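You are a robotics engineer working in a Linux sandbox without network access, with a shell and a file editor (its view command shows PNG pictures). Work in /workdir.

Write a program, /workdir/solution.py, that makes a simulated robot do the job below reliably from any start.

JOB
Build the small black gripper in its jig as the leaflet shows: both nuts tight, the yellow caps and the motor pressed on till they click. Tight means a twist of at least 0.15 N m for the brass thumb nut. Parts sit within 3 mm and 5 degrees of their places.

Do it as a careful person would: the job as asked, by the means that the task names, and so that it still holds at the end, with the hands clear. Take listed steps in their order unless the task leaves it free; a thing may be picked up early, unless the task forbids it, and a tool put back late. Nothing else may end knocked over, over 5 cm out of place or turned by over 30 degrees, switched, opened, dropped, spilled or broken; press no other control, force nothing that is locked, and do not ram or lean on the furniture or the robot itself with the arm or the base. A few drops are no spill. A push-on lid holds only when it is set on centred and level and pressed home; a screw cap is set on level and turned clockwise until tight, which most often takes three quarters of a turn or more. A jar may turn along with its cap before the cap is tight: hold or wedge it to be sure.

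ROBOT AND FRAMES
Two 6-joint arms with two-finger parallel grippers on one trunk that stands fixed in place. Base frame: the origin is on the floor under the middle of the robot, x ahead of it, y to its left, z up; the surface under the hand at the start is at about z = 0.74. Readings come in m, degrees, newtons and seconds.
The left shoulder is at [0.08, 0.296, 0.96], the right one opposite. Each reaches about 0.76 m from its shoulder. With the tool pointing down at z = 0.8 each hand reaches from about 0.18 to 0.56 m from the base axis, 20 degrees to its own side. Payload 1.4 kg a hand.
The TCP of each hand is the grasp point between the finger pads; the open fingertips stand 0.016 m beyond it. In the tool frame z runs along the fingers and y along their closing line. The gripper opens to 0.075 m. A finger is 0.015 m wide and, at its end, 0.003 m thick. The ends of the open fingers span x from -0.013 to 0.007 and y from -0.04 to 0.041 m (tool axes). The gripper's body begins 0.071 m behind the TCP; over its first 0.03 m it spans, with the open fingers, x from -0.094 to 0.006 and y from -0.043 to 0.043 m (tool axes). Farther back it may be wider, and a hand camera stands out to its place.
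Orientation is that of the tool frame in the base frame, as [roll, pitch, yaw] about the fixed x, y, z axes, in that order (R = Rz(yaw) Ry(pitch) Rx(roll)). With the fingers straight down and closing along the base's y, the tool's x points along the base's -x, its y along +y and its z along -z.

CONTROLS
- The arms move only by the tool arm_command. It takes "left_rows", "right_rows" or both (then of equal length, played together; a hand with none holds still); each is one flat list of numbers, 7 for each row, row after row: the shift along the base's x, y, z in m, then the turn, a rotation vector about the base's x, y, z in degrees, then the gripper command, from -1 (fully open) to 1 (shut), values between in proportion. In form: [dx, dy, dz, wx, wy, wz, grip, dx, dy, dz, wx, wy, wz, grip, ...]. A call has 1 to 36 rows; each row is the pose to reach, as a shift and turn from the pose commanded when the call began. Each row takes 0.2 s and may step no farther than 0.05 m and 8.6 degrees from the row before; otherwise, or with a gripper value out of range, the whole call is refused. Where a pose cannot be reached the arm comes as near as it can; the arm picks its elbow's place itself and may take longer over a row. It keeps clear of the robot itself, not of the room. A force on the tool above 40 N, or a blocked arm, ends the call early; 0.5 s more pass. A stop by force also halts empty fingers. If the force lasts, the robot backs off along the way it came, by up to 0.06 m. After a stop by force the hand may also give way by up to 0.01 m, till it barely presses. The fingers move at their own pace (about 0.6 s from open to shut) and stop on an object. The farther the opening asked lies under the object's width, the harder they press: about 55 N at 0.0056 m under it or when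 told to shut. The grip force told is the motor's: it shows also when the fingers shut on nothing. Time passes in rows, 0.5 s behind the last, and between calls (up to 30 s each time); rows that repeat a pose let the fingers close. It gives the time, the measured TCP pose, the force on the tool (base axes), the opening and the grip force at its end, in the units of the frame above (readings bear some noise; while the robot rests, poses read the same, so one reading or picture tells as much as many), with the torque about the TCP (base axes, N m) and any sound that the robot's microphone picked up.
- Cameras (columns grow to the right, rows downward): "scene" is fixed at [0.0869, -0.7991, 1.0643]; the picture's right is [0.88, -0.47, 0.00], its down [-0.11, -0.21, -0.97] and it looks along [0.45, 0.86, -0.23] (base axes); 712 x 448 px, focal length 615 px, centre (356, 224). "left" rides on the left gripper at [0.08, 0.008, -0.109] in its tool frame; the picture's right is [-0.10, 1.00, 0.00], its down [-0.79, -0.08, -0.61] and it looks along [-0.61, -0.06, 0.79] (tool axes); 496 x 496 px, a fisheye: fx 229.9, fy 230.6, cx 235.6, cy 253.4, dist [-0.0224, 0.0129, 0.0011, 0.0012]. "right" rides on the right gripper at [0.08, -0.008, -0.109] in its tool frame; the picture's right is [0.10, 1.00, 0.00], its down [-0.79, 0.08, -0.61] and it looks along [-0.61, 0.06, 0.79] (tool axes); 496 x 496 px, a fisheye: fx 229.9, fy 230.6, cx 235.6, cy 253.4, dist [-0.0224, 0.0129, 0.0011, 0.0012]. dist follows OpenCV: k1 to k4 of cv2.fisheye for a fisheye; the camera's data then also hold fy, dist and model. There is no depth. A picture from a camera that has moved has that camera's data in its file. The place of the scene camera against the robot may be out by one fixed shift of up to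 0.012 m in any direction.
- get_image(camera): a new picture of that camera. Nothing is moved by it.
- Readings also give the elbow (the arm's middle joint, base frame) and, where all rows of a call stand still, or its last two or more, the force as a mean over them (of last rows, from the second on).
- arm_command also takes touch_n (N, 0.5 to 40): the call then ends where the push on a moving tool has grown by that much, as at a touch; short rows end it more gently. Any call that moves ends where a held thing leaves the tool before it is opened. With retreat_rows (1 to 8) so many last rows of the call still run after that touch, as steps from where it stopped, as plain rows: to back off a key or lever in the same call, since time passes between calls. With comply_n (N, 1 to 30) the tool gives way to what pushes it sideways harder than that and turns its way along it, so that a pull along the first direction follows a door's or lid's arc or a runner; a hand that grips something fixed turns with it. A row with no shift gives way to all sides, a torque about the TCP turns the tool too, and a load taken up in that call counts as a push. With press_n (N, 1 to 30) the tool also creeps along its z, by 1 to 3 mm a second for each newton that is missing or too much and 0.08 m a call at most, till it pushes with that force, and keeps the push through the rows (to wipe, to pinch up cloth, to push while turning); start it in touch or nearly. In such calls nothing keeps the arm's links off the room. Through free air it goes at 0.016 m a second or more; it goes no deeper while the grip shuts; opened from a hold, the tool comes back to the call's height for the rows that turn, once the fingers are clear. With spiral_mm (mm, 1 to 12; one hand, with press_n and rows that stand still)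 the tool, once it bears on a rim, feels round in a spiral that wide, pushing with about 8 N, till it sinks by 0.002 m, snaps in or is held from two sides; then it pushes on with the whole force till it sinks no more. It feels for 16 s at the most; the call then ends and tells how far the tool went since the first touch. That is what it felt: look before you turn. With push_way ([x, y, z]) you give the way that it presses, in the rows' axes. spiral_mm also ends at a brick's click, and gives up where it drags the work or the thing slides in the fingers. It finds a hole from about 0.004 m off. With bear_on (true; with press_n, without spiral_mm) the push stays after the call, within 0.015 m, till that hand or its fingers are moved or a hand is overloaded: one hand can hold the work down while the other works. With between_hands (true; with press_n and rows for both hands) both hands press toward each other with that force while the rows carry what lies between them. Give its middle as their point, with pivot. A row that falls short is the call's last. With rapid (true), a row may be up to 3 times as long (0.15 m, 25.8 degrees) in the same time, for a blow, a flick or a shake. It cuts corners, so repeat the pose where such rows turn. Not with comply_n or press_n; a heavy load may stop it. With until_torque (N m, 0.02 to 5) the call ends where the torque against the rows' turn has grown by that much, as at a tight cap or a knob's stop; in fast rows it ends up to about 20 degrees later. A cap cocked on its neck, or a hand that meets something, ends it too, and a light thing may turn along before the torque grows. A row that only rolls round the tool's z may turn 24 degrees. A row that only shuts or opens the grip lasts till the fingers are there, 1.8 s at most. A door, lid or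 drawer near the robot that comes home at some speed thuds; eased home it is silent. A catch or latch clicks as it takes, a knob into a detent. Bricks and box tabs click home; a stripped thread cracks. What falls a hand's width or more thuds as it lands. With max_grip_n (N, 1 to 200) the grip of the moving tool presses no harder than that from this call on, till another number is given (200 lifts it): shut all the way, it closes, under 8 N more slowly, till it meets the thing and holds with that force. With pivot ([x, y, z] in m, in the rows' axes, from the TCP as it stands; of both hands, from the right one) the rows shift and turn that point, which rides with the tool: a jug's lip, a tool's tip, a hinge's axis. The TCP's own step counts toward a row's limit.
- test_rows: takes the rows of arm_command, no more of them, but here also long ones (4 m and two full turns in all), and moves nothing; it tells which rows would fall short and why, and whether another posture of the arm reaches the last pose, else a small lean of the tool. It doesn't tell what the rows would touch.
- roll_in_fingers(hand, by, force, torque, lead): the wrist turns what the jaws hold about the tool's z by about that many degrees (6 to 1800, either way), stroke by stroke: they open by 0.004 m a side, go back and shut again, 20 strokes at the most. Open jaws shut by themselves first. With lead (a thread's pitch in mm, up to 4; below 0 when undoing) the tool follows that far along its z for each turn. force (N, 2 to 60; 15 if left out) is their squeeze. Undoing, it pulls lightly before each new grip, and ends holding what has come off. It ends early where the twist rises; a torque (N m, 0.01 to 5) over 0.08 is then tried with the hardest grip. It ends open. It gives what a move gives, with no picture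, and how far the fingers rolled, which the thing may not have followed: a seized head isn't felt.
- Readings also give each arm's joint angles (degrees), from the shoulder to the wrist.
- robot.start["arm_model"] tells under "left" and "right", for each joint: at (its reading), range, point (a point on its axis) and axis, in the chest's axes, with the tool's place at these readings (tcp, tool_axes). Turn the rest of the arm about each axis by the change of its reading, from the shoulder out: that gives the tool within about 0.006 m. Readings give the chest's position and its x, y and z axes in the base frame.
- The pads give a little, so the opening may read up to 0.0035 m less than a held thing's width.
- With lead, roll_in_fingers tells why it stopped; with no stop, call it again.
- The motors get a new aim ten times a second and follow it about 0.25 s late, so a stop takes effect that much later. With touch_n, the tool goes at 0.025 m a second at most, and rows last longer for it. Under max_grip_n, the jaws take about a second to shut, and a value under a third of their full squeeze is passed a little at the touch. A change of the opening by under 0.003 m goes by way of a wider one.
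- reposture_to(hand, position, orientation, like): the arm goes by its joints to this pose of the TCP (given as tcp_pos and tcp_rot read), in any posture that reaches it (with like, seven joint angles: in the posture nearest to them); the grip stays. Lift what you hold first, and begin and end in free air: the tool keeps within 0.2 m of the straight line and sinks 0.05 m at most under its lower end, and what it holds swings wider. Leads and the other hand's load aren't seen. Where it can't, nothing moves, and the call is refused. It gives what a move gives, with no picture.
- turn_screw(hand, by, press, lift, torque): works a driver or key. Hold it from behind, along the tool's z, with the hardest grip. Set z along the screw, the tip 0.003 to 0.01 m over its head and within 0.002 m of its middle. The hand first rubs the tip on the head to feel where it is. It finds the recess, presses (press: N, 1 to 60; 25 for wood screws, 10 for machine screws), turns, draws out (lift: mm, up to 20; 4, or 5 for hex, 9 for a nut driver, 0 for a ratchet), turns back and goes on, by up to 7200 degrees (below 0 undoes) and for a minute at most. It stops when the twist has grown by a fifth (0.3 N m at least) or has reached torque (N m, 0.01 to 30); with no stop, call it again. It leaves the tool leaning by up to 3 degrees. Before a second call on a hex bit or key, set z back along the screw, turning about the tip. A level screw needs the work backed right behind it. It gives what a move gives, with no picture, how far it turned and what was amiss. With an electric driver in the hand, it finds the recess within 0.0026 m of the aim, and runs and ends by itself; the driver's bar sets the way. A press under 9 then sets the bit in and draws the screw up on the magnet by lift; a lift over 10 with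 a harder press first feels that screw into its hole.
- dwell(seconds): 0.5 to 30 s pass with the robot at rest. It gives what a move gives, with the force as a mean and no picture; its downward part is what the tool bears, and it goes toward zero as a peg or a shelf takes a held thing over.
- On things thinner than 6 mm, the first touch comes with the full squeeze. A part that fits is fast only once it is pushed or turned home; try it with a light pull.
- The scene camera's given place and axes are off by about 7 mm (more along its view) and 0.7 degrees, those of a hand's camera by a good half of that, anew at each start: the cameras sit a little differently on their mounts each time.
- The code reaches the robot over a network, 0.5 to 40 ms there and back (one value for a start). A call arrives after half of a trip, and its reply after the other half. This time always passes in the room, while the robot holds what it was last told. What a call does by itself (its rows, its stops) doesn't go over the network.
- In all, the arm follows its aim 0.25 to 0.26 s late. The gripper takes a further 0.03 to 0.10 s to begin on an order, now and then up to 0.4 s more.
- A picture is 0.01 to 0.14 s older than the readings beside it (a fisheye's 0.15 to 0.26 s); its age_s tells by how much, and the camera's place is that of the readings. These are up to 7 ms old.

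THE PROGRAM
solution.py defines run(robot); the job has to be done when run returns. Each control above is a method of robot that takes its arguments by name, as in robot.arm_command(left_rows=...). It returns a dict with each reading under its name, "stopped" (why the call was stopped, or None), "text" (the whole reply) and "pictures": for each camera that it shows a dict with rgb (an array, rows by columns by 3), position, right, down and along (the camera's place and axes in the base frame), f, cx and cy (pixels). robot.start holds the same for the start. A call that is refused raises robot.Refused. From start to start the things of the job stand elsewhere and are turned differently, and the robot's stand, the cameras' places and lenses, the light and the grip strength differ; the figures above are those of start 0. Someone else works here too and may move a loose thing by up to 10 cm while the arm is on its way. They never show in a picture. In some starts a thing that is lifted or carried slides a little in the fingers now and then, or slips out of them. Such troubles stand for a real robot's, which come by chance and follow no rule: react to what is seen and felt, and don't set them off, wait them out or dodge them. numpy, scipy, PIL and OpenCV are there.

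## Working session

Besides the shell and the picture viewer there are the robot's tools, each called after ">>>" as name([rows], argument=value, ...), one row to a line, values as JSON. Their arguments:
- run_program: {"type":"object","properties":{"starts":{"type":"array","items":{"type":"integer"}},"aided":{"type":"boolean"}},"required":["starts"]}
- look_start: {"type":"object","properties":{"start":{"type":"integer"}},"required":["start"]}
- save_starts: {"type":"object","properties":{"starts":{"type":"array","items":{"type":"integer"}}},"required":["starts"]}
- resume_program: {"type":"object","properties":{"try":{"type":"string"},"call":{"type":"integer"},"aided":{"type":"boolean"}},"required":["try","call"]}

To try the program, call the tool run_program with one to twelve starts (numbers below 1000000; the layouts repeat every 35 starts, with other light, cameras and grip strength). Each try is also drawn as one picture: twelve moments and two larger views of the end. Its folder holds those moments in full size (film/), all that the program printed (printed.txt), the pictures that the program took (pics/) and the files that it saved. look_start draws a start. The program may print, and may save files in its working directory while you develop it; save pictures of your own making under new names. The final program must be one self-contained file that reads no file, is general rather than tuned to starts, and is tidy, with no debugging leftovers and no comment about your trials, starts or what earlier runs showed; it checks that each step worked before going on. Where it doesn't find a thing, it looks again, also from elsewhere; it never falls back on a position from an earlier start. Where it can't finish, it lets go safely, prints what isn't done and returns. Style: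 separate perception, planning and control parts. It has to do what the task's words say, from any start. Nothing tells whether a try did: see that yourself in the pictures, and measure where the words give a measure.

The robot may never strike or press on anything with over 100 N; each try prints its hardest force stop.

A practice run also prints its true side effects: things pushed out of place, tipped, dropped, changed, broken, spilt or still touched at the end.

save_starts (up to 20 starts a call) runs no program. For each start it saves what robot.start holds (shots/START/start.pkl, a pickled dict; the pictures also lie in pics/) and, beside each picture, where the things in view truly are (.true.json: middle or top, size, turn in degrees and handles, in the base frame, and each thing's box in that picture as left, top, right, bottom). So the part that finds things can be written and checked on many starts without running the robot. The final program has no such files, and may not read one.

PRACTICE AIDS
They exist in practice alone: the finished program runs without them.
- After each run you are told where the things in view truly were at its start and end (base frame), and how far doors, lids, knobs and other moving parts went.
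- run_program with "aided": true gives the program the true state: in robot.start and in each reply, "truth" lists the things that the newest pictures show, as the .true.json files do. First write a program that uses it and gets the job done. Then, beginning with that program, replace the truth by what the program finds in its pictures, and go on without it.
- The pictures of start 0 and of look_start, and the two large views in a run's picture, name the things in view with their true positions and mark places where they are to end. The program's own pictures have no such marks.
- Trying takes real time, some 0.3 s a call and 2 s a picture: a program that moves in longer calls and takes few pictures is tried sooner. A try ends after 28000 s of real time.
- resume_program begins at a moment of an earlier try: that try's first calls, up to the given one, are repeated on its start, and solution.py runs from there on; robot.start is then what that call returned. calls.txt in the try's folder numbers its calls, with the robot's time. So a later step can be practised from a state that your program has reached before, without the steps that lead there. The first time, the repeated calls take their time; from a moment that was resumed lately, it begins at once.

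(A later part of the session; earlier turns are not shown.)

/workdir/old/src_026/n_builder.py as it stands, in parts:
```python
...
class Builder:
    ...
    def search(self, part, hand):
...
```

```bash
cd /workdir && dev/lg 032_start30 380 395; dev/lg 032_start30 466 515 | grep -v "held\|touch"; dev/tl 032_start30 515 2000 | grep "peck\|setback\|heard\|force" | head -70; ls runs/032_start30 runs/032_start30/film; cat dev/load.py | head -80
```

```text
380 held [-.9 .1 .1 .1 0 .4] .54 [.2 .1 -1.1 .1 -.5 .3] .56
380 watch [-.9 .1 .1 .1 0 .4] seat [-.3 .6 1.3] cam [.4 0 .1]
383 held [-1.7 -.1 0 0 -.9 .5] .46 [-.4 0 -1.5 0 -1.6 .4] .49
383 watch [-1.7 -.1 0 0 -.9 .5] seat [-.3 .4 .8] cam [.1 0 -.1]
385 stir 11.50 1.50 1.50 [-1.5 -.7 4.1 -.4 .8 .1]
385 peck [0 0 0] [-1.6 -.2 4.1]
386 stir -1.00 1.50 1.00 [2.0 .2 1.4 0 -.4 .1]
392 seated [2.8 1.3 -1.3 -1.0 .1 -1.4] .54 True 
393 SAVED right finger t=645
393 == left idler cap left 13.60 24.00 True 1.29
466 watch [.5 -.3 -.6 0 1.7 0] seat [.6 -2.1 0] cam [.3 -.2 .4]
469 watch [.6 -.1 -.7 .1 1.4 0] seat [-.9 .3 0] cam [-.1 .5 .4]
471 stir 4.30 1.50 1.50 [-1.1 -1.2 2.2 -.2 .2 .1]
471 peck [0 0 0] [-1.5 -.5 2.2]
472 stir -1.00 1.50 1.00 [1.5 .3 1.9 .3 -.5 -.1]
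473 stir -1.00 3 1.00 [2.0 .1 1.4 0 -.5 -.5]
474 stir -1.00 5 1.00 [2.2 .4 1.5 0 -.4 -.1]
475 stir -1.00 8 1.00 [1.2 -.1 .9 .2 -.2 -.3]
475 setback the part does not go down
481 set [-.3 .3 .3 .1 0 -.1] 12.50
485 == right idler cap right 13.60 24.00 True 1.29
488 hover [-.9 -.6 .2 0] .67
492 floor .82 [-.2 -.9 2.0 0 0 .1]
497 shut 12.90 [-.1 0 0 0 -.1 0] [1.1 -.1 .1 0 .3 0] .68 
502 watch [1.0 0 0 0 1.6 0] seat [-1.4 -.5 0] cam [0 0 .6]
505 watch [1.2 .1 0 0 1.5 0] seat [-1.1 .2 0] cam [-.1 -.1 .4]
507 stir 4.30 1.50 1.50 [-.8 -1.6 1.8 -.1 .2 -.2]
507 peck [0 0 0] [-.5 -1.7 1.8]
508 stir -1.00 1.50 1.00 [.4 .1 2.1 .2 -.2 .2]
509 stir -1.00 3 1.00 [2.4 -1.2 1.7 -.3 -.5 -.1]
510 stir -1.00 5 1.00 [1.9 -1.3 1.4 0 -.6 -.6]
511 stir -1.00 8 1.00 [.8 0 .8 -.3 -.1 -.1]
511 setback the part does not go down
544 peck [0 0 0] [1.1 -.5 2.8]
548 setback the part does not go down
583 peck [0 0 0] [-.1 .4 2.6]
587 setback the part does not go down
620 peck [0 0 0] [.8 -.8 2.5]
624 setback the part does not go down
659 peck [0 0 0] [.2 -.3 2.3]
663 setback the part does not go down
696 peck [0 0 0] [2.6 -1.1 4.1]
700 setback the part does not go down
732 peck [0 0 0] [0 -.5 3.0]
736 setback the part does not go down
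768 peck [0 0 0] [-1.2 .1 1.7]
772 setback the part does not go down
803 peck [0 0 0] [.6 -.1 1.8]
807 setback the part does not go down
811 [t=1450] stopped in row 5 right hand: the force on the tool passed its limit at 50 N the readings are from after the
820 setback the part lies otherwise than it did
847 peck [0 0 0] [.1 6.8 -7.8]
850 setback a pose is out of reach
883 peck [0 0 0] [-6.3 -5.1 -5.8]
887 setback the part does not go down
918 peck [0 0 0] [-6.2 -9.7 -8.9]
922 setback the part does not go down
954 peck [0 0 0] [.4 5.2 -9.1]
955 setback a pose is out of reach
989 peck [0 0 0] [-6.2 -1.5 -6.7]
993 setback the part does not go down
1028 peck [0 0 0] [-5.1 -8.8 -8.6]
1032 setback the part does not go down
1064 peck [0 0 0] [-9.2 1.3 -11.4]
1068 setback the part does not go down
1100 peck [0 0 0] [-5.9 -2.8 -7.4]
1104 setback the part does not go down
1139 peck [0 0 0] [-5.9 -7.5 -8.9]
1143 setback the part does not go down
runs/032_start30:
calls.pkl
calls.txt
film
film.png
fit0079.jpg
fit0084.jpg
fit0087.jpg
fit0096.jpg
fit0108.jpg
fit0113.jpg
fit0116.jpg
fit0125.jpg
fit0138.jpg
fit0143.jpg
fit0146.jpg
fit0155.jpg
fit0166.jpg
fit0184.jpg
fit0189.jpg
fit0192.jpg
fit0201.jpg
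fit0217.jpg
fit0222.jpg
fit0225.jpg
fit0237.jpg
fit0255.jpg
fit0260.jpg
fit0263.jpg
fit0272.jpg
fit0288.jpg
fit0293.jpg
fit0296.jpg
fit0318.jpg
fit0335.jpg
fit0346.jpg
fit0351.jpg
fit0354.jpg
fit0363.jpg
fit0375.jpg
fit0380.jpg
fit0383.jpg
fit0392.jpg
fit0406.jpg
fit0411.jpg
fit0414.jpg
fit0434.jpg
fit0439.jpg
fit0442.jpg
fit0461.jpg
fit0466.jpg
fit0469.jpg
fit0497.jpg
fit0502.jpg
fit0505.jpg
fit0534.jpg
fit0539.jpg
fit0542.jpg
fit0573.jpg
fit0578.jpg
fit0581.jpg
fit0610.jpg
fit0615.jpg
fit0618.jpg
fit0649.jpg
fit0654.jpg
fit0657.jpg
fit0686.jpg
fit0691.jpg
fit0694.jpg
fit0722.jpg
fit0727.jpg
fit0730.jpg
fit0758.jpg
fit0763.jpg
fit0766.jpg
fit0793.jpg
fit0798.jpg
fit0801.jpg
fit0837.jpg
fit0842.jpg
fit0845.jpg
fit0873.jpg
fit0878.jpg
fit0881.jpg
fit0908.jpg
fit0913.jpg
fit0916.jpg
fit0944.jpg
fit0949.jpg
fit0952.jpg
fit0979.jpg
fit0984.jpg
fit0987.jpg
fit1018.jpg
fit1023.jpg
fit1026.jpg
fit1054.jpg
fit1059.jpg
fit1062.jpg
fit1090.jpg
fit1095.jpg
fit1098.jpg
fit1129.jpg
fit1134.jpg
fit1137.jpg
log.txt
pics
printed.txt
solution.py
state0069.pkl
state0097.pkl
state0126.pkl
state0156.pkl
state0202.pkl
state0238.pkl
state0273.pkl
state0336.pkl
state0364.pkl
state0393.pkl
state0420.pkl
state0448.pkl

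runs/032_start30/film:
00_0s.png
01_51s.png
02_113s.png
03_183s.png
04_299s.png
05_469s.png
06_755s.png
07_936s.png
08_1158s.png
09_1432s.png
10_1765s.png
11_2088s.png
import glob,pickle,sys,time
for _f in sorted(glob.glob('/workdir/src/*.py'),key=lambda f:f.replace('c_arm','c_u')): exec(compile(open(_f).read(),_f,'exec'))
np.set_printoptions(precision=2,suppress=True,linewidth=220)
U=np.r_[[MM]*3,[DEG]*3]
def DEBUG(*a,**k):
    if a: print(*a)
def calls(run):
    f=open(glob.glob(f'/workdir/runs/{run}/calls.pkl')[0],'rb')
    while True:
        try: yield pickle.load(f)
        except EOFError: return
def montage(ims,n,f='/tmp/a.png'):
    ims=list(ims)
    while len(ims)%n: ims.append(ims[0]*0)
    cv2.imwrite(f,np.vstack([np.hstack(ims[i:i+n]) for i in range(0,len(ims),n)]))
def draw(view,sights,scale=3,crop=None,centre=None,gamma=1):
    im=cv2.resize(view.rgb[...,::-1],None,fx=scale,fy=scale,interpolation=cv2.INTER_CUBIC)
    if gamma!=1: im=(255*(im/255.)**gamma).astype('u1')
    for s in sights:
        for q,m in zip(s.pixels,s.edges.materials): cv2.circle(im,tuple(np.round(((q+0.5)*scale-0.5)*8).astype(int)),5,(0,0,255) if MATERIALS[m] not in('crease','red') else (255,255,0),-1,cv2.LINE_AA,3)
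    if crop:
        if centre is None: P=sights[-1].pixels;centre=(P.min(0)+P.max(0))/2
        im=cv2.getRectSubPix(im,(crop,crop),tuple(map(float,np.array(centre)*scale)))
    return cv2.rotate(im,cv2.ROTATE_180)
class Fake:
    """ideal robot, for checking moves"""
    class Refused(Exception): pass
    def __init__(s,n=0):
        s.start=pickle.load(open(f'/workdir/shots/{n}/start.pkl','rb'));s.o=dict(s.start,stopped=None,text='');s.t=0
    def get_image(s,camera): return s.start
    def dwell(s,seconds): s.t+=seconds;return s.o
    def arm_command(s,**k):
        for h in HANDS:
            if h+'_rows' in k:
                r=np.array(k[h+'_rows']).reshape(-1,7);assert np.isfinite(r).all();d=np.diff(np.vstack([np.zeros(7),r]),axis=0);assert length(d[:,:3]).max()<0.05
                s.o[h+'_tcp_pos']=s.o[h+'_tcp_pos']+r[-1,:3];s.o[h+'_tcp_rot']=(Rotation.from_rotvec(r[-1,3:6],degrees=True)*Rotation.from_euler('xyz',s.o[h+'_tcp_rot'],degrees=True)).as_euler('xyz',degrees=True)
        s.t+=0.5+0.2*len(r);return s.o
class Replay:
    """answers with the recorded replies"""
    class Refused(Exception): pass
    def __init__(s,run): s.it=calls(run);s.start=next(s.it)[2];s.n=0
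    def _next(s,name):
        n,k,o=next(s.it);s.n+=1;assert n==name,(s.n,n,name);s.args=k;return o
    def get_image(s,**k): return s._next('get_image')
    def dwell(s,**k): return s._next('dwell')
    def arm_command(s,**k): return s._next('arm_command')
def truth(n):
    import json;T={}
    for f in glob.glob(f'/workdir/shots/{n%35}/pics/*.true.json'):
        for t in json.load(open(f))['things']: T[t['name'],tuple(t['centre'])]=t
    return list(T.values())
NAMES={'gripper body':'body','left gripper finger':'left finger','right gripper finger':'right finger','finger pad':'pad','drive pinion':'pinion','gear sensor':'sensor','gripper cover':'cover','pin cap':'cap','brass thumb nut':'nut','gripper motor':'motor'}
def true_parts(n):
    out=[]
    for t in truth(n):
        k=NAMES.get(t['name'],t['name'])
        if k in SHAPES: out.append((k,flat_pose(*t['centre'][:2],TABLE,t['yaw']*DEG)@pose(-SHAPES[k].middle*[1,1,0])))
    return out
KINDS={k.name:k for k in list(globals().values()) if isinstance(k,Kind)}
def survey(n):
    arms,views,jig,_=pickle.load(open(f'/tmp/sv{n}.pkl','rb'))
    return arms,views,Thing(JIG,jig),[Thing(KINDS[k],p) for k,p in pickle.load(open(f'/tmp/parts{n}.pkl','rb'))]
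class _Un(pickle.Unpickler):
    def persistent_load(s,p): return None if p[0]=='robot' else globals()[p[1]] if p[0]=='class' else KINDS[p[1]] if p[0]=='kind' else max(sides_of(KINDS[p[1]]),key=lambda s:s.rest[2,:3]@p[2])
def state(run,n=99999):
    fs=[f for f in sorted(glob.glob(f'/workdir/runs/{run}/state*.pkl')) if int(f[-8:-4])<=n] or sorted(glob.glob(f'/workdir/runs/{run}/state*.pkl'))[:1]
    return _Un(open(fs[-1],'rb')).load()[1]
def first_call(run):
    l=open(f'/workdir/runs/{run}/log.txt').readline().split()
    return int(l[0]) if l[1]=='resumed' else 0
def history(run,arms=None):
    """yields n, name, args, reply, rig (state after the call), view"""
    it=calls(run);r=Replay(run);rig=Rig(r);rig.arms=arms or state(run).arms;next(it)
    for n,(name,k,o) in enumerate(it,1+first_call(run)):
        v=None
        if name=='get_image': h=k['camera'];v=View(o['pictures'][h],rig.arms[h],rig.joints[h],rig.trend[h],rig.opening(h))
        elif 'left_tcp_pos' in o:
            rig.reading=o
            for h,arm in rig.arms.items():
                j=arm.backward(rig._read_pose(h));rig.trend[h]=np.clip(rig.trend[h]+(j-rig.joints[h])/(0.25*DEG),-1,1);rig.joints[h]=j
```

```bash
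cd /workdir && cat dev/fits.py; python dev/fits.py 032_start30 380 383 392 466 469 505; ls runs/032_start30/pics | sed -n 1,5p; sed -n 80,140p dev/load.py
```

```text
import cv2,sys,numpy as np
ims=[];run=None
for a in sys.argv[1:]:
    if '_' in a: run=a
    else: ims.append(cv2.putText(cv2.imread(f'/workdir/runs/{run}/fit{int(a):04d}.jpg'),f'{run[9:]}:{a}',(4,16),0,0.5,(255,255,255),1))
if len(ims)%2 and len(ims)>1: ims.append(ims[0]*0)
cv2.imwrite('/tmp/a.png',np.vstack([np.hstack(ims[i:i+2]) for i in range(0,len(ims),2)]))
000_left.json
000_left.png
000_right.json
000_right.png
000_scene.json
                j=arm.backward(rig._read_pose(h));rig.trend[h]=np.clip(rig.trend[h]+(j-rig.joints[h])/(0.25*DEG),-1,1);rig.joints[h]=j
        yield n,name,k,o,rig,v
def crop(v,centre,sc=4,size=(380,300),pts=(),gamma=.6):
    c=v.pixels_of(np.asarray(centre));M=np.array([[-sc,0,size[0]/2+sc*c[0]],[0,-sc,size[1]/2+sc*c[1]]])
    im=cv2.warpAffine(v.rgb[...,::-1],M,size,flags=cv2.INTER_CUBIC);im=(255*(im/255.)**gamma).astype('u1')
    for P,col in zip(pts,((255,0,255),(255,255,0),(0,255,0),(0,0,255))):
        for q in v.pixels_of(P)@M[:,:2].T+M[:,2]: cv2.circle(im,tuple(np.round(q*8).astype(int)),4,col,-1,cv2.LINE_AA,3)
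    return im
def lines(run,word):
    return [(int(l.split()[0]),l.split(None,1)[1].strip()) for l in open(f'/workdir/runs/{run}/log.txt') if len(l.split())>1 and l.split()[0].isdigit() and l.split(None,1)[1].startswith(word)]
def true_of(o,kind,near):
    T=[t for t in o['truth'] if kind.name.split()[-1] in t['name'].split()[-1] and (kind.name.split()[0] in t['name'])]
    return min(T,key=lambda t:length(np.array(t['centre'])-near)) if T else None
def records(pat,test=lambda r:True):
    for f in sorted(glob.glob(f'/tmp/set_{pat}*.pkl')):
        for r in pickle.load(open(f,'rb')):
            if test(r): yield r
def true_pose(t,kind): return flat_pose(*t['centre'],t['yaw']*DEG)@pose(-kind.shape.middle)
def edge_pts(kind,q,v): return apply(q,kind.shape.edges_from(apply(inverse(q),v.camera[:3,3])).points)
```

View /tmp/a.png

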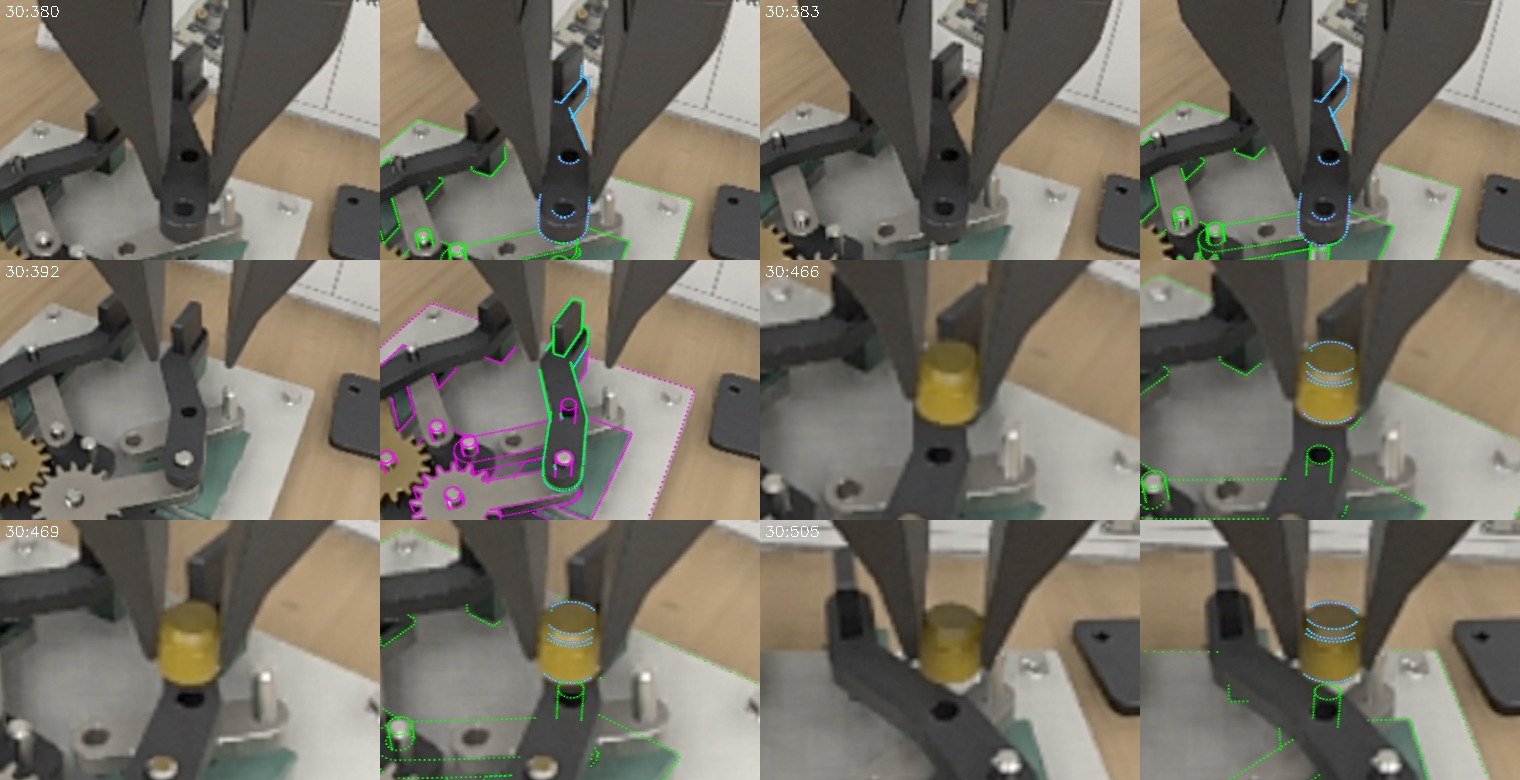

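```bash
cd /workdir && dev/lg 032_start30 200 240 | grep -v "held\|touch"; python dev/fits.py 032_start30 217 222 225 237; cat src/f_detect.py | sed -n 95,190p
```

```text
201 seated [.4 .7 -.2 .1 0 -.1] .64 True 
202 SAVED left idler link t=306
202 == right idler link left 13.00 35.00 True 2.75
207 hover [4.1 -.2 -.3 -.5] .76
211 floor 6.42 [-11.4 4.6 0 -.3 1.1 -.2]
217 shut 12.10 [2.1 0 -.6 0 .1 0] [2.2 -.1 -1.1 .1 .4 .6] .62 
222 watch [3.6 -.1 -1.4 .3 .4 .3] seat [.8 -.2 1.0] cam [-.1 0 .7]
225 watch [2.9 -.3 -1.2 .3 .6 -.6] seat [.8 -.2 1.0] cam [-.1 .3 .9]
227 stir 8.50 1.50 1.50 [2.9 -1.7 4.5 -.3 -.5 -.3]
227 peck [0 0 0] [3.1 1.2 4.5]
228 stir -1.00 1.50 1.00 [3.3 -3.6 3.3 -.6 -.8 -.1]
229 stir -1.00 3 1.00 [3.7 -4.8 3.5 -.8 -.9 -.4]
230 stir -1.00 5 1.00 [2.4 -3.0 3.1 -.6 -.7 -.3]
231 stir -1.00 8 1.00 [2.5 -.6 .7 -.2 -.9 .1]
237 seated [3.0 -2.2 .8 .3 -.2 -1.2] .37 True 
238 SAVED right idler link t=375
238 == sensor right 24.00 10.00 True 1.60
        return Sighting(view, kind.shape, lambda x: inverse(view.camera) @ nudged(guess, np.r_[x[:3] + x[i:i + 3], 0, 0, x[3]]),
                        [view.own_hand()])

    sightings = [sighting(view, 4 + 3 * i) for i, view in enumerate(views)]
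    turn, pitch = min(kind.period / 2, 0.8 * span / kind.shape.radius, 20 * DEG), min(span / 4, 1.5 * MM)
    steps = lattice((span, pitch), (span, pitch), None, (turn, turn / 3) if turn else None)
    start, _ = sweep(sightings, np.zeros(4 + 3 * len(views)), np.pad(steps, ((0, 0), (0, 3 * len(views)))))
    x, _ = align(sightings, [span, span, depth, turn + 1e-6] + [scatter * ARM_SCATTER[0]] * 3 * len(views), start, (4, 3))
    extent = sum(sighting.share.sum() for sighting in sightings)
    return Thing(kind, nudged(guess, np.r_[x[:3], 0, 0, x[3]]), mean_support(sightings), extent)


def fit_either_way(kind, guess, views, **options):
    """As fit_level, but an idler link is also tried end for end, for only its pin tells the ends apart."""
    guesses = [guess, guess @ flat_pose(*2 * kind.shape.middle[:2], 0, np.pi)] if kind is IDLER else [guess]
    return max((fit_level(kind, guess, views, **options) for guess in guesses), key=lambda part: part.score)


def fit_any_side(part, views):
    """The part on that side, and in that pose, which explains the most edges in the views."""
    kind = part.kind.upright
    fits = [fit_level(side, flat_pose(*part.middle[:2], TABLE, yaw) @ pose(-side.shape.middle * (1, 1, 0)), views, 12 * MM, 0.3 * MM)
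            for side in sides_of(kind) for yaw in np.arange(0, side.period or 1e-6, 20 * DEG)]
    return max(fits, key=lambda fit: (fit.score - 0.34) * fit.extent * (1.1 if fit.kind is kind else 1))


def find_parts(views, grid, wanted, taken):
    """Finds parts on the table, the best first. wanted maps kinds to their number, and taken lists things that are known."""
    flat, found = TopView(views, grid), []
    for kind, count in wanted.items():
        top_view = flat if kind.shown_at < 20 * MM else TopView(views, grid, kind.shown_at)
        for match, guess in top_view.candidates(kind, 2 * count + 3 if kind.period > np.pi else count + 3):
            closest = nearest_views(views, apply(guess, kind.shape.middle), 3)
            if closest and not any(thing.overlaps(Thing(kind, guess)) for thing in taken):
                found.append(fit_either_way(kind, guess, closest, scatter=2.0))
                found[-1].score *= match
    chosen = []
    for part in sorted(found, key=lambda part: -part.score):
        if part.score > 0.15 and sum(other.kind is part.kind for other in chosen) < wanted[part.kind] \
                and not any(other.overlaps(part) for other in chosen):
            chosen.append(part)
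    return chosen


def find_again(part, view, taken, depth):
    """A part on the table as one close view shows it. It may have been moved."""
    seen = fit_either_way(part.kind, part.place, [view], depth=depth)
    if seen.score < 0.55:
        for found in find_parts([view], Grid.around(part.middle, 0.16), {part.kind: 1}, taken):
            rival = fit_level(part.kind, found.place, [view], depth=depth)
            if rival.score > max(seen.score + 0.1, 0.45):
                return rival
    return seen


def bare_table(view, points):
    """For each point: 1 if the view shows bare table behind it, -1 if something else, 0 if nothing."""
    tones = table_tones(view)
    other = length(np.dstack([tones[..., 0] + 0.1, tones[..., 1:]]) / (0.6, 0.08, 0.09)) > 1
    other = cv2.dilate(cv2.medianBlur(other.astype(np.uint8), 3), np.ones((3, 3)))
    verdicts = view.free_pixels() * (1 - 2 * other.astype(np.float32))
    return np.array([sample(verdicts, view.pixels_of(layer)) for layer in points]).round().astype(np.int8)


def survey_surroundings(views, grid, things):
    """Where the table is, and the heights of all on it that is not among the things.

    Space is free where some view shows bare table through it. Thin shiny things escape that
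    test, so the middle of every broad patch counts as tall. A leaflet is a ramp.
    """
    layers = [grid.points(level) for level in np.arange(0, 0.1, 0.01)]
    free, solid = np.zeros((2, len(layers)) + grid.shape, bool)
    for view in views:
        verdicts = bare_table(view, layers)
        free, solid = free | (verdicts > 0), solid | (verdicts < 0)
    beyond_front = np.maximum.accumulate(free[0].mean(1) > 0.3)
    within_left = np.maximum.accumulate(free[0].mean(0)[::-1] > 0.3)[::-1]
    table = ndimage.binary_erosion(np.outer(beyond_front, within_left), iterations=3, border_value=1)
    known = np.zeros(grid.shape, bool)
    for thing in things:
        known[grid.cells(apply(thing.place, thing.kind.shape.sole))] = True
    unknown = table & solid[0] & ~free[0] & ~ndimage.binary_dilation(known, iterations=2)
    unknown = ndimage.binary_opening(ndimage.binary_closing(unknown), np.ones((2, 2)))
    heights = np.logical_and.accumulate(~free, 0).sum(0) * 0.01 * unknown
    broad = ndimage.distance_transform_edt(unknown) * grid.cell > 0.021
    heights[ndimage.binary_dilation(broad) | (heights > 0.095)] = 0.2
    blobs, count = ndimage.label(unknown)
    for blob in (blobs == number for number in range(1, count + 1)):
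        if blob.sum() * grid.cell ** 2 > 0.02:
            ramp = (np.cumsum(blob, 0) - 1) * grid.cell / np.tan(LEAFLET_LEAN)
            heights[blob] = ndimage.maximum_filter1d(ramp, 9, 1)[blob] + 3 * MM
    return table, heights
```

View /tmp/a.png

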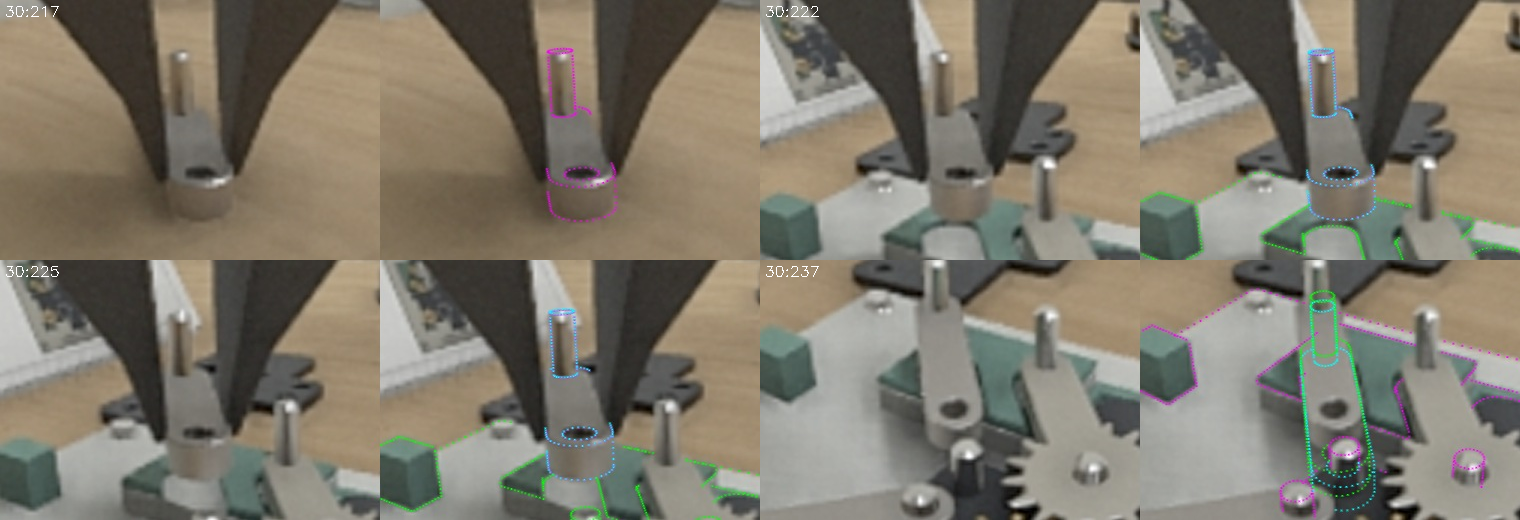

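```bash
cd /workdir && cat src/g_bench.py; sed -n 95,199p src/d_vision.py
```

```text
# ======================================================================================
# Perception: the work in the jig, and the part in the hand
# ======================================================================================

UNITS = np.r_[[MM] * 3, [DEG] * 3]
CAMERA_SPREAD = np.array([1.5, 1.5, 1.5, 0.3, 0.3, 0.3]) * UNITS


class Freedom:
    """How far a thing may be from where it is thought: six spreads about a pivot's axes."""

    def __init__(self, thing, spread, pivot=None):
        self.thing, self.spread = thing, np.asarray(spread)
        self.pivot = pose(thing.middle) if pivot is None else pivot
        self.from_pivot = inverse(self.pivot) @ thing.place

    def place(self, step):
        return self.pivot @ nudged(np.eye(4), step) @ self.from_pivot

    def trials(self):
        """Steps that cover the likely poses, on those axes that move the thing's edges noticeably."""
        pitches = MM / np.r_[1, 1, 1, [length(apply(self.from_pivot, self.thing.kind.shape.points)).max()] * 3]
        return lattice(*[(2.5 * spread, max(pitch, spread / 3)) if spread > 0.8 * pitch else None
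                         for spread, pitch in zip(self.spread, pitches)])


def play_of(part):
    """The freedom that a part keeps in its seat; a finger swings a little about its two pins."""
    if part.kind in (LEFT_FINGER, RIGHT_FINGER):
        return Freedom(part, np.array([0.25, 0.25, 0.01, 0.01, 0.01, 1.6]) * UNITS, part.place @ pose((0, 12 * MM, 0)))
    return Freedom(part, np.array([0.5, 0.5, 0.01, 0.01, 0.01, 0.8]) * UNITS)


def blockers_in(view, things):
    return [view.own_hand()] + [(thing.kind.shape, inverse(view.camera) @ thing.place) for thing in things]


def fit_thing(view, freedom, others=()):
    """The thing as the view shows it, scored by its edges. The others may hide some of it."""
    into, trials = inverse(view.camera), freedom.trials()
    sighting = Sighting(view, freedom.thing.kind.shape, lambda x: into @ freedom.place(x), blockers_in(view, others))
    start, _ = sweep([sighting], np.zeros(6), trials, penalties=0.004 * length(trials / freedom.spread) ** 2)
    x, _ = align([sighting], freedom.spread, start, (4, 3))
    DEBUG(fit=(view, [sighting], x))
    return Thing(freedom.thing.kind, freedom.place(x), sighting.support)


def fit_seated(view, kind, seat, others):
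    """A part that has been let go at its seat. Returns it as seen, and whether it sits right."""
    snug, free = (fit_thing(view, Freedom(Thing(kind, seat), np.array(spread) * UNITS, seat), others)
                  for spread in ([0.4, 0.4, 0.7, 0.5, 0.5, 1.5], [2, 2, 1.5, 0.5, 0.5, 5 if kind.period else 0.01]))
    turned = abs(wrapped(yaw_of(free.place) - yaw_of(seat), kind.period or 1e-3)) > 4 * DEG and free.score > snug.score - 0.02
    return free, snug.score > max(0.28, free.score - 0.12) and not turned


def fit_work(view, jig, bases, others):
    """Corrects the view's camera against the jig. Returns the bases, fitted within their play."""
    freedoms = [play_of(base) for base in bases]
    things, camera = {jig, *bases, *others}, view.camera

    def sighting(i, thing):
        def pose_of(x):
            return inverse(nudged(camera, x[:6])) @ (freedoms[i - 1].place(x[6 * i:6 * i + 6]) if i else jig.place)

        return Sighting(view, thing.kind.shape, pose_of, blockers_in(view, things - {thing}), np.unique(np.r_[:6, 6 * i:6 * i + 6]))

    sightings = [sighting(i, thing) for i, thing in enumerate([jig] + bases)]
    spread = np.concatenate([CAMERA_SPREAD] + [freedom.spread for freedom in freedoms])
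    x, _ = align(sightings[:1], spread, None, (6,))
    x, _ = align(sightings, spread, x, (6, 4, 3))
    DEBUG(fit=(view, sightings, x))
    view.camera = nudged(camera, x[:6])
    return [Thing(base.kind, view.camera @ seen.pose_of(x), seen.support) for base, seen in zip(bases, sightings[1:])]


        for blocker, place in self.blockers:
            into = inverse(place)
            edges = edges[~blocker.hides(apply(into @ seen, edges.points), into[:3, 3])]
        self.edges, self.count = edges, len(edges)
        self.pixels = self.project(x)
        along = self.view.project(apply(seen, edges.points + MM * edges.tangents)) - self.pixels
        outward = self.view.project(apply(seen, edges.points + MM * edges.outward)) - self.pixels
        normals = unit(along[:, ::-1] * (1, -1))
        self.normals = normals * np.where(np.sum(normals * outward, 1) < 0, -1, 1)[:, None]
        self.share = np.clip(length(along) / 2, 0.05, 1.0)

    def project(self, x):
        return self.view.project(apply(self.pose_of(x), self.edges.points))

    def slopes(self, x, scales):
        """How far each edge point moves in the picture for one unit of each unknown."""
        slopes = np.zeros(self.pixels.shape + (len(x),))
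        slopes[..., self.unknowns] = np.stack([self.project(x + 1e-3 * step) - self.pixels
                                               for step in np.diag(scales)[self.unknowns]], -1) * 1e3
        return slopes

    def find_candidates(self, reach):
        """The three strongest edges of the picture along each edge point's normal."""
        offsets = np.arange(-reach, reach + 0.1, 0.5)
        places = self.pixels[:, None] + offsets[:, None] * self.normals[:, None]
        profile = self.view.edge_strength(places, self.normals, self.edges.materials, 0.6)
        before, at, after = profile[:, :-4], profile[:, 2:-2], profile[:, 4:]
        peaks = np.where((at >= profile[:, 1:-3]) & (at > profile[:, 3:-1]), at, 0)
        exact = offsets[2:-2] + np.clip(0.5 * (after - before) / np.maximum(2 * at - before - after, 1e-3), -0.6, 0.6)
        best = np.argsort(-peaks, 1)[:, :3]
        self.found = np.take_along_axis(exact, best, 1)
        self.quality = clearness(np.take_along_axis(peaks, best, 1))

    def pull(self, moved, width):
        """For edge points moved so far: the way left to the picture's edge, and its weight."""
        gaps = self.found - moved[:, None]
        liking = self.quality * np.exp(-0.5 * (gaps / width) ** 2)
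        total = liking.sum(1) + 1e-9
        self.support = np.average(liking.max(1), weights=self.share)
        weights = self.share * self.quality[np.arange(len(gaps)), liking.argmax(1)]
        return (liking * gaps).sum(1) / total, weights * total / (total + 0.15)


def clearness(strength):
    return strength ** 2 / (strength ** 2 + 5.0 ** 2)


def mean_support(sightings):
    return np.average([sighting.support for sighting in sightings], weights=[sighting.count + 1e-6 for sighting in sightings])


def align(sightings, spread, start=None, reaches=(6, 3)):
    """Finds the unknowns x for which the models' edges lie on the pictures' edges.

    spread tells how far from zero each unknown is expected. Returns x and the information
    matrix that the pictures give about it.
    """
    spread = np.asarray(spread, float)
    x = np.zeros(len(spread)) if start is None else np.array(start, float)
    information = np.zeros((len(x), len(x)))
    for reach in reaches:
        for sighting in sightings:
            sighting.choose_edges(x)
        used = [sighting for sighting in sightings if sighting.count >= 6]
        slopes = [np.einsum("nck,nc->nk", sighting.slopes(x, spread), sighting.normals) for sighting in used]
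        for sighting in used:
            sighting.find_candidates(reach + 1)
        step = np.zeros(len(x))
        for width in np.geomspace(reach / 2.5, max(0.7, reach / 6), 8):
            information, gradient = np.zeros_like(information), -(x / spread + step)
            for sighting, slope in zip(used, slopes):
                gaps, weights = sighting.pull(slope @ step, width)
                weighted = slope.T * weights / width ** 2
                information += weighted @ slope
                gradient += weighted @ gaps
            step += np.linalg.solve(information + np.eye(len(x)), gradient)
        x += step * spread
    return x, information / np.outer(spread, spread)


def sweep(sightings, start, steps, blur=1.2, most=130, penalties=0.0):
    """Tries all the given steps from start. Returns the best unknowns and their score."""
    scores, total = np.zeros(len(steps)), 1e-9
    for sighting in sightings:
        sighting.choose_edges(start)
        if sighting.count < 6:
            continue
        some = np.random.default_rng(0).permutation(sighting.count)[:most]
        slopes = sighting.slopes(start, np.full(len(start), 0.01))[some] * 100
        for batch in (slice(first, first + 4000) for first in range(0, len(steps), 4000)):
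            places = sighting.pixels[some, None] + np.swapaxes(slopes @ steps[batch].T, 1, 2)
            strength = sighting.view.edge_strength(places, sighting.normals[some], sighting.edges.materials[some], blur)
            scores[batch] += sighting.share[some] @ (strength / (strength + 8.0))
        total += sighting.share[some].sum()
    best = np.argmax(scores / total - penalties)
    return start + steps[best], scores[best] / total


def lattice(*axes):
    """All combinations of steps; each axis is (half range, pitch), or None to stay."""
    ranges = [[0.0] if axis is None else axis[1] * np.arange(-round(axis[0] / axis[1]), round(axis[0] / axis[1]) + 1)
              for axis in axes]
    return np.array(list(itertools.product(*ranges)))
```

```bash
cd /workdir && cat > /tmp/seated.py <<'E'
import glob,re,collections,numpy as np
D=collections.defaultdict(list)
for f in sorted(glob.glob('runs/0[23][0-9]_*/log.txt')):
    run=f.split('/')[1]
    if int(run[:3])<24: continue
    lab=None
    for l in open(f):
        w=l.split()
        if len(w)>2 and w[1]=='==':
            m=re.match(r'\d+ == (.*) (left|right) ([\d.]+) ([-\d.]+)',re.sub(' +',' ',l));lab=m.group(1);tilt=float(m.group(4))
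        if len(w)>2 and w[1]=='seated':
            m=re.search(r'\[(.*?)\] ([\d.]+) (True|False)',l);v=np.array(m.group(1).split(),float)
            D[lab.split(' ',1)[-1] if lab.split()[0] in('left','right') else lab].append((float(m.group(2)),run[:3]+':'+run[9:],w[0],tilt,m.group(3),v.round(1).tolist()))
for k,L in D.items():
    L.sort();print(k,len(L),'pcts',np.percentile([x[0] for x in L],[5,25,50]).round(2))
    for x in L[:4]: print('   ',*x)
E
python /tmp/seated.py; df -h /workdir | tail -1; du -sh runs
```

```text
/dev/vda        252G   12G   70G  15% /
7.5G	runsTraceback (most recent call last):
  File "/tmp/seated.py", line 10, in <module>
    m=re.match(r'\d+ == (.*) (left|right) ([\d.]+) ([-\d.]+)',re.sub(' +',' ',l));lab=m.group(1);tilt=float(m.group(4))
                                                                                      ^^^^^^^
AttributeError: 'NoneType' object has no attribute 'group'
```

```bash
cd /workdir && sed -i "s/re.match(r'\\\\d+ == /re.search(r'== /" /tmp/seated.py && python /tmp/seated.py
```

```text
Traceback (most recent call last):
  File "/tmp/seated.py", line 12, in <module>
    m=re.search(r'\[(.*?)\] ([\d.]+) (True|False)',l);v=np.array(m.group(1).split(),float)
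                                                                 ^^^^^^^
AttributeError: 'NoneType' object has no attribute 'group'
```

```bash
cd /workdir && sed -i "s/(True|False)',l)/(True|False)',re.sub(' +',' ',l))/" /tmp/seated.py && python /tmp/seated.py; sed -n 1,95p src/d_vision.py
```

```text
# ======================================================================================
# Perception: fitting the models to the pictures
# ======================================================================================


def sample(image, pixels):
    """The image's values at sub-pixel places, given as an array of shape (rows, columns, 2)."""
    return cv2.remap(image, pixels.astype(np.float32), None, cv2.INTER_LINEAR)


class View:
    """One picture of a hand's camera, with the fisheye's model and the state of the arm."""

    FIELD = 246.0
    USEFUL_ROWS = 400

    def __init__(self, picture, arm, joints, trend, opening):
        self.rgb = np.asarray(picture["rgb"])
        self.focal = np.array([picture["f"], picture["fy"]])
        self.centre = np.array([picture["cx"], picture["cy"]])
        self.distortion = np.r_[np.asarray(picture["dist"])[::-1], 1.0]
        self.gain = 140.0 / max(np.percentile(self.rgb[20:230:2, 100:380:2, 1], 75), 70)
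        self.arm, self.joints, self.trend, self.opening = arm, joints, trend, opening
        self.camera = self.reckoned_camera()

    def reckoned_camera(self, errors=None):
        return self.arm.tool(self.joints, self.trend, errors) @ self.arm.mount(errors)

    def own_hand(self, margin=1.5 * MM):
        """The hand that carries the camera, as a blocker."""
        return hand_hulls(round(self.opening / MM), margin), inverse(self.arm.mount())

    def pixels_of(self, points):
        return self.project(apply(inverse(self.camera), points))

    def free_pixels(self):
        """A mask of the pixels that show the room rather than the hand or the lens's rim."""
        grid = np.dstack(np.meshgrid(*[np.arange(1.5, len(self.rgb), 4)] * 2))
        hand, mount = hand_hulls(round(self.opening / MM), 4 * MM), self.arm.mount()
        hidden = hand.hides(apply(mount, self.rays(grid.reshape(-1, 2))), mount[:3, 3]).reshape(grid.shape[:2])
        return cv2.resize((self.shows(grid) & ~hidden).astype(np.uint8), self.rgb.shape[:2])

    def project(self, points):
        """Pixels of points that are given in the camera's frame."""
        off_axis = length(points[..., :2]) + 1e-12
        angle = np.arctan2(off_axis, points[..., 2])
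        scale = angle * np.polyval(self.distortion, angle ** 2) / off_axis
        return self.centre + self.focal * scale[..., None] * points[..., :2]

    def rays(self, pixels):
        plane = (np.asarray(pixels, float) - self.centre) / self.focal
        angle = bent = length(plane)
        for _ in range(4):
            angle = bent / np.polyval(self.distortion, angle ** 2)
        return np.concatenate([unit(plane) * np.sin(angle)[..., None], np.cos(angle)[..., None]], -1)

    def shows(self, pixels):
        inside = (pixels > 4).all(-1) & (pixels < (self.rgb.shape[1] - 5, self.USEFUL_ROWS - 5)).all(-1)
        return inside & (length(pixels - self.centre) < self.FIELD)

    def edge_strength(self, pixels, normals, materials, blur):
        """How well the picture at pixels (edges x trials x 2) looks like each edge."""
        across, down = gradients(self, blur)
        normals = normals.astype(np.float32)[:, None]
        fall = -(sample(across, pixels) * normals[..., :1] + sample(down, pixels) * normals[..., 1:])
        colours = np.array(list(EDGE_COLOURS.values()), np.float32)[materials]
        strength = np.einsum("nkc,nc->nk", fall, colours)
        metal = materials == METAL
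        if metal.any():
            red, green, blue = np.moveaxis(fall[metal], -1, 0)
            strength[metal] = np.hypot(0.5 * red + 0.5 * green, 2.0 * blue - 1.4 * red)
        return np.maximum(strength, 0)


@functools.lru_cache(maxsize=7)
def gradients(view, blur):
    smooth = cv2.GaussianBlur(view.rgb[:view.USEFUL_ROWS].astype(np.float32), (0, 0), blur)
    scale = view.gain * np.hypot(blur, 0.9) / 8
    return [cv2.Sobel(smooth, -1, *order, scale=scale) for order in ((1, 0), (0, 1))]


class Sighting:
    """The edges of one thing in one view. pose_of(x) is the thing's pose in the camera's frame."""

    def __init__(self, view, shape, pose_of, blockers=(), unknowns=slice(None)):
        self.view, self.shape, self.pose_of = view, shape, pose_of
        self.blockers, self.unknowns = blockers, unknowns
        self.support, self.count = 0.0, 0

    def choose_edges(self, x):
        """Keeps the edges that are in sight; blockers are (thing, pose in the camera's frame)."""
        seen = self.pose_of(x)
        edges = self.shape.edges_from(inverse(seen)[:3, 3])
        edges = edges[self.view.shows(self.view.project(apply(seen, edges.points)))]
        for blocker, place in self.blockers:Traceback (most recent call last):
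  File "/tmp/seated.py", line 12, in <module>
    m=re.search(r'\[(.*?)\] ([\d.]+) (True|False)',re.sub(' +',' ',l));v=np.array(m.group(1).split(),float)
                                                                                  ^^^^^^^
AttributeError: 'NoneType' object has no attribute 'group'
```

```bash
cd /workdir && grep -h " seated" runs/032_start30/log.txt | head -2; grep -h " seated" runs/02[4-9]*/log.txt | grep -v "True\|False" | head -3
```

```text
 96 seated [ 0.5 -0.1 -1.3  0.1  0.4  0.0] 0.57 True 
125 seated [ 0.5  0.1  0.2 -0.4 -0.5 -0.7] 0.68 True 
 87 seated [ 0.0  0.1 -1.6  0.1  0.9  0.2] 0.49 TRUE [ 0.7 -0.7  1.0  0.3  0.0]
110 seated [ 0.5  0.3  2.4 -1.4  0.5 -1.1] 0.63 TRUE [ 0.5 -0.4  0.5 -0.4  0.0]
137 seated [ 0.1 -0.0  0.9  0.4 -0.7  0.6] 0.70 TRUE [ 1.6 -0.3  0.5  1.5  0.0]
```

```bash
cd /workdir && sed -i "s/(True|False)',re/?(True|False|)',re/" /tmp/seated.py && python /tmp/seated.py
```

```text
Traceback (most recent call last):
  File "/tmp/seated.py", line 13, in <module>
    D[lab.split(' ',1)[-1] if lab.split()[0] in('left','right') else lab].append((float(m.group(2)),run[:3]+':'+run[9:],w[0],tilt,m.group(3),v.round(1).tolist()))
                              ^^^^^^^^^
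AttributeError: 'NoneType' object has no attribute 'split'
```

```bash
cd /workdir && sed -i "s/lab=None/lab='x';tilt=0/" /tmp/seated.py && python /tmp/seated.py; cp /tmp/seated.py dev/seated.py
```

```text
body 44 pcts [0.47 0.5  0.52]
    0.46 024:47 88 10.0  [0.1, -0.7, -1.6, 0.2, 0.7, 0.2]
    0.47 026:74 67 10.0 True [0.4, -0.7, -1.8, 0.1, 0.6, -0.0]
    0.47 028:77 67 10.0 True [-0.1, -0.4, -1.7, -0.0, 0.9, 0.1]
    0.48 024:42 67 10.0  [-0.2, 0.2, -1.2, 0.5, 0.5, 0.2]
gear link 87 pcts [0.53 0.63 0.65]
    0.29 024:42 109 10.0  [1.3, -0.1, -0.3, -0.2, -1.0, 4.2]
    0.32 024:50 143 40.0  [0.5, -0.3, -1.6, -1.2, -1.4, 1.5]
    0.36 024:39 109 10.0  [1.6, 0.1, -1.0, -0.0, -0.3, 5.3]
    0.4 024:54 136 0.0  [-1.1, -1.3, 0.8, -0.6, 0.9, 4.4]
idler link 83 pcts [0.53 0.6  0.64]
    0.36 026:74 179 17.0 True [-0.4, 0.0, 0.2, 0.5, 0.4, -2.0]
    0.37 032:30 237 35.0 True [3.0, -2.2, 0.8, 0.3, -0.2, -1.2]
    0.44 032:31 186 10.0 True [1.7, 2.0, 0.3, -0.0, -0.2, -0.7]
    0.47 026:88 182 17.0 True [0.1, -0.1, -0.2, 0.4, 0.1, -1.5]
sensor 41 pcts [0.59 0.67 0.71]
    0.56 026:83 212 17.0 True [-1.6, 0.2, 1.2, 0.1, -0.7, 0.2]
    0.58 028:83 216 17.0 True [-1.1, 0.2, 0.3, 0.0, -0.5, 1.4]
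    0.59 028:77 246 30.0 True [-1.7, -0.1, 0.7, 0.1, -1.0, 0.4]
    0.6 024:42 254 30.0  [-0.3, -0.3, -0.1, 0.6, -3.0, -0.2]
pinion 48 pcts [0.43 0.53 0.58]
    0.2 024:51 335 17.0  [0.8, 0.4, -2.1, 0.1, -0.1, -1.3]
    0.41 024:42 322 10.0  [-0.7, -0.5, 0.9, -1.4, -0.5, -4.0]
    0.43 024:37 309 10.0  [-0.3, -0.4, 1.5, -1.1, -0.2, -0.1]
    0.44 024:39 321 10.0  [-0.6, -0.2, 0.3, -0.8, 0.3, -1.1]
finger 80 pcts [0.41 0.48 0.52]
    0.37 024:42 345 24.0  [0.1, 0.4, 0.7, 1.2, 1.3, -1.8]
    0.4 024:39 345 10.0  [0.6, 0.1, 2.7, 1.5, 1.5, -1.1]
    0.4 026:75 445 17.0 True [2.1, -0.4, -2.4, 0.2, 0.4, -0.4]
    0.41 024:36 309 17.0  [0.4, 0.2, 0.3, 0.8, 1.0, -0.9]
idler cap 43 pcts [0.71 0.76 0.79]
    0.68 024:51 426 30.0  [-0.2, -0.6, -1.8, -0.5, -0.6, 0.1]
    0.69 024:39 423 17.0  [0.4, -0.4, -1.3, -0.2, -0.5, 0.1]
    0.71 024:37 444 24.0  [0.1, -0.9, -1.9, -0.8, -0.4, 0.0]
    0.72 024:36 358 24.0  [0.5, -0.3, -1.4, -0.2, -0.2, -0.0]
gear cap 41 pcts [0.65 0.69 0.73]
    0.61 024:52 448 30.0  [0.4, -0.0, -1.5, 0.2, -1.4, -0.0]
    0.64 024:42 474 24.0  [0.5, 0.1, -1.6, 0.7, -0.9, 0.1]
    0.65 026:85 452 40.0 True [0.1, -0.2, -1.6, -0.1, -0.2, 0.0]
    0.66 024:47 464 30.0  [0.5, 0.2, -1.4, 0.0, -1.2, 0.1]
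pad 74 pcts [0.59 0.65 0.72]
    0.23 028:83 539 40.0 False [0.1, -1.8, -0.9, 0.3, 0.2, -10.8]
    0.54 024:47 489 35.0  [0.4, -0.6, -0.3, 0.1, -1.1, -2.2]
    0.58 024:42 499 24.0  [0.2, 0.1, -1.7, 0.5, 0.3, -1.7]
    0.58 026:80 567 45.0 True [1.7, -0.9, -1.1, -0.0, -0.3, -0.6]
cover 34 pcts [0.29 0.36 0.4 ]
    0.25 024:51 736 24.0  [-0.6, 1.0, 6.3, 3.6, -0.3, 0.2]
    0.27 028:70 563 10.0 True [-1.3, 6.0, 3.7, -0.0, -1.1, -2.3]
    0.3 032:31 657 10.0 True [-0.1, 4.7, 3.4, 0.6, -0.7, -1.6]
    0.33 028:78 541 17.0 True [-1.0, 3.4, 0.9, -0.5, -1.1, -0.4]
nut 124 pcts [0.54 0.62 0.74]
    0.39 024:51 1014 10.0  [1.6, 0.6, -1.4, -0.9, 1.2, -0.1]
    0.39 024:51 1016 10.0  [0.9, 1.1, -0.7, -1.0, 1.1, -0.3]
    0.52 024:42 608 17.0  [1.0, -0.4, -2.0, 0.5, -1.1, -0.3]
    0.53 026:73 583 17.0 True [-0.5, 0.3, -1.0, 0.1, 0.0, -0.0]
x 1 pcts [0.67 0.67 0.67]
    0.67 025:36 666 0  [-0.0, 0.2, -7.0, 0.6, 0.4, -0.1]
motor 9 pcts [0.41 0.43 0.44]
    0.4 026:75 1055 10.0 True [-1.7, 0.2, -1.0, -0.4, 0.3, -0.0]
    0.42 026:88 1218 10.0 True [0.7, 0.7, -1.0, 0.0, -0.4, 0.0]
    0.43 026:81 795 17.0 True [-0.8, 1.7, 1.5, -0.2, 0.6, 0.0]
    0.43 026:85 915 17.0 True [-0.1, -0.7, -1.5, -0.1, 0.1, 0.0]
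```

```bash
cd /workdir && dev/tl 032_start118 630 760 | grep -v "stir\|held"; ls runs/032_start118/pics | tail -60 | grep png | tr '\n' ' '; cat dev/ends.py | head -30
```

```text
638 seated [.6 -.7 -.8 .1 -.1 .7] .76 True 
639 == cover right 54.00 24.00 True 1.58
642 hover [-2.7 7.6 -.4 8.5] .70
649 shut 53.00 .66
650 setback the part slipped out of the fingers
665 search .72 [556.9 -178.5 742.5] .75 [0 0 1.0] 
665 == cover right 54.00 24.00 True 1.80
668 hover [-.2 .5 -.3 .1] .70
675 shut 53.00 .68
677 setback the part slipped out of the fingers
714 NOTE resurvey 1
746 NOTE resurvey 1
758_left.png 760_right.png 763_left.png 765_right.png 768_left.png 770_right.png 775_left.png 777_right.png 781_left.png 783_right.png 786_left.png 788_right.png 791_left.png 793_right.png 796_left.png 798_right.png 801_left.png 803_right.png 808_left.png 810_right.png 813_left.png 815_right.png 818_left.png 820_right.png 823_left.png 825_right.png 828_left.png 830_right.png 833_left.png 836_right.png # true final places against the body's frame
exec(open('/workdir/dev/load.py').read())
import os,json
np.set_printoptions(precision=1)
A=collections.defaultdict(list)
for run in [os.path.basename(d) for a in sys.argv[1:] for d in sorted(glob.glob(f'/workdir/runs/{a}*'))]:
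    T=[o['truth'] for _,_,o in calls(run) if o.get('truth')][-1];b=state(run)
    J=true_pose([t for t in T if 'body' in t['name']][0],BODY);out=[]
    for l in b.built:
        st=STEPS[l];q=J@st.seat;m=apply(q,st.kind.shape.middle);t=true_of(dict(truth=T),st.kind,m)
        if not t: continue
        d=np.r_[J[:3,:3].T@(t['centre']-m)/MM,wrapped(t['yaw']-yaw_of(q)/DEG,st.kind.period/DEG or 1e-3),t['tilt']]
        if length(d[:3])>20: continue
        A[l].append(d)
        if length(d[:3])>2.2 or abs(d[3:]).max()>3: out.append('%s %s'%(l,d))
    print(run[9:],'; '.join(out))
for l,v in A.items(): print(l.ljust(17),np.mean(v,0),np.std(v,0))
```

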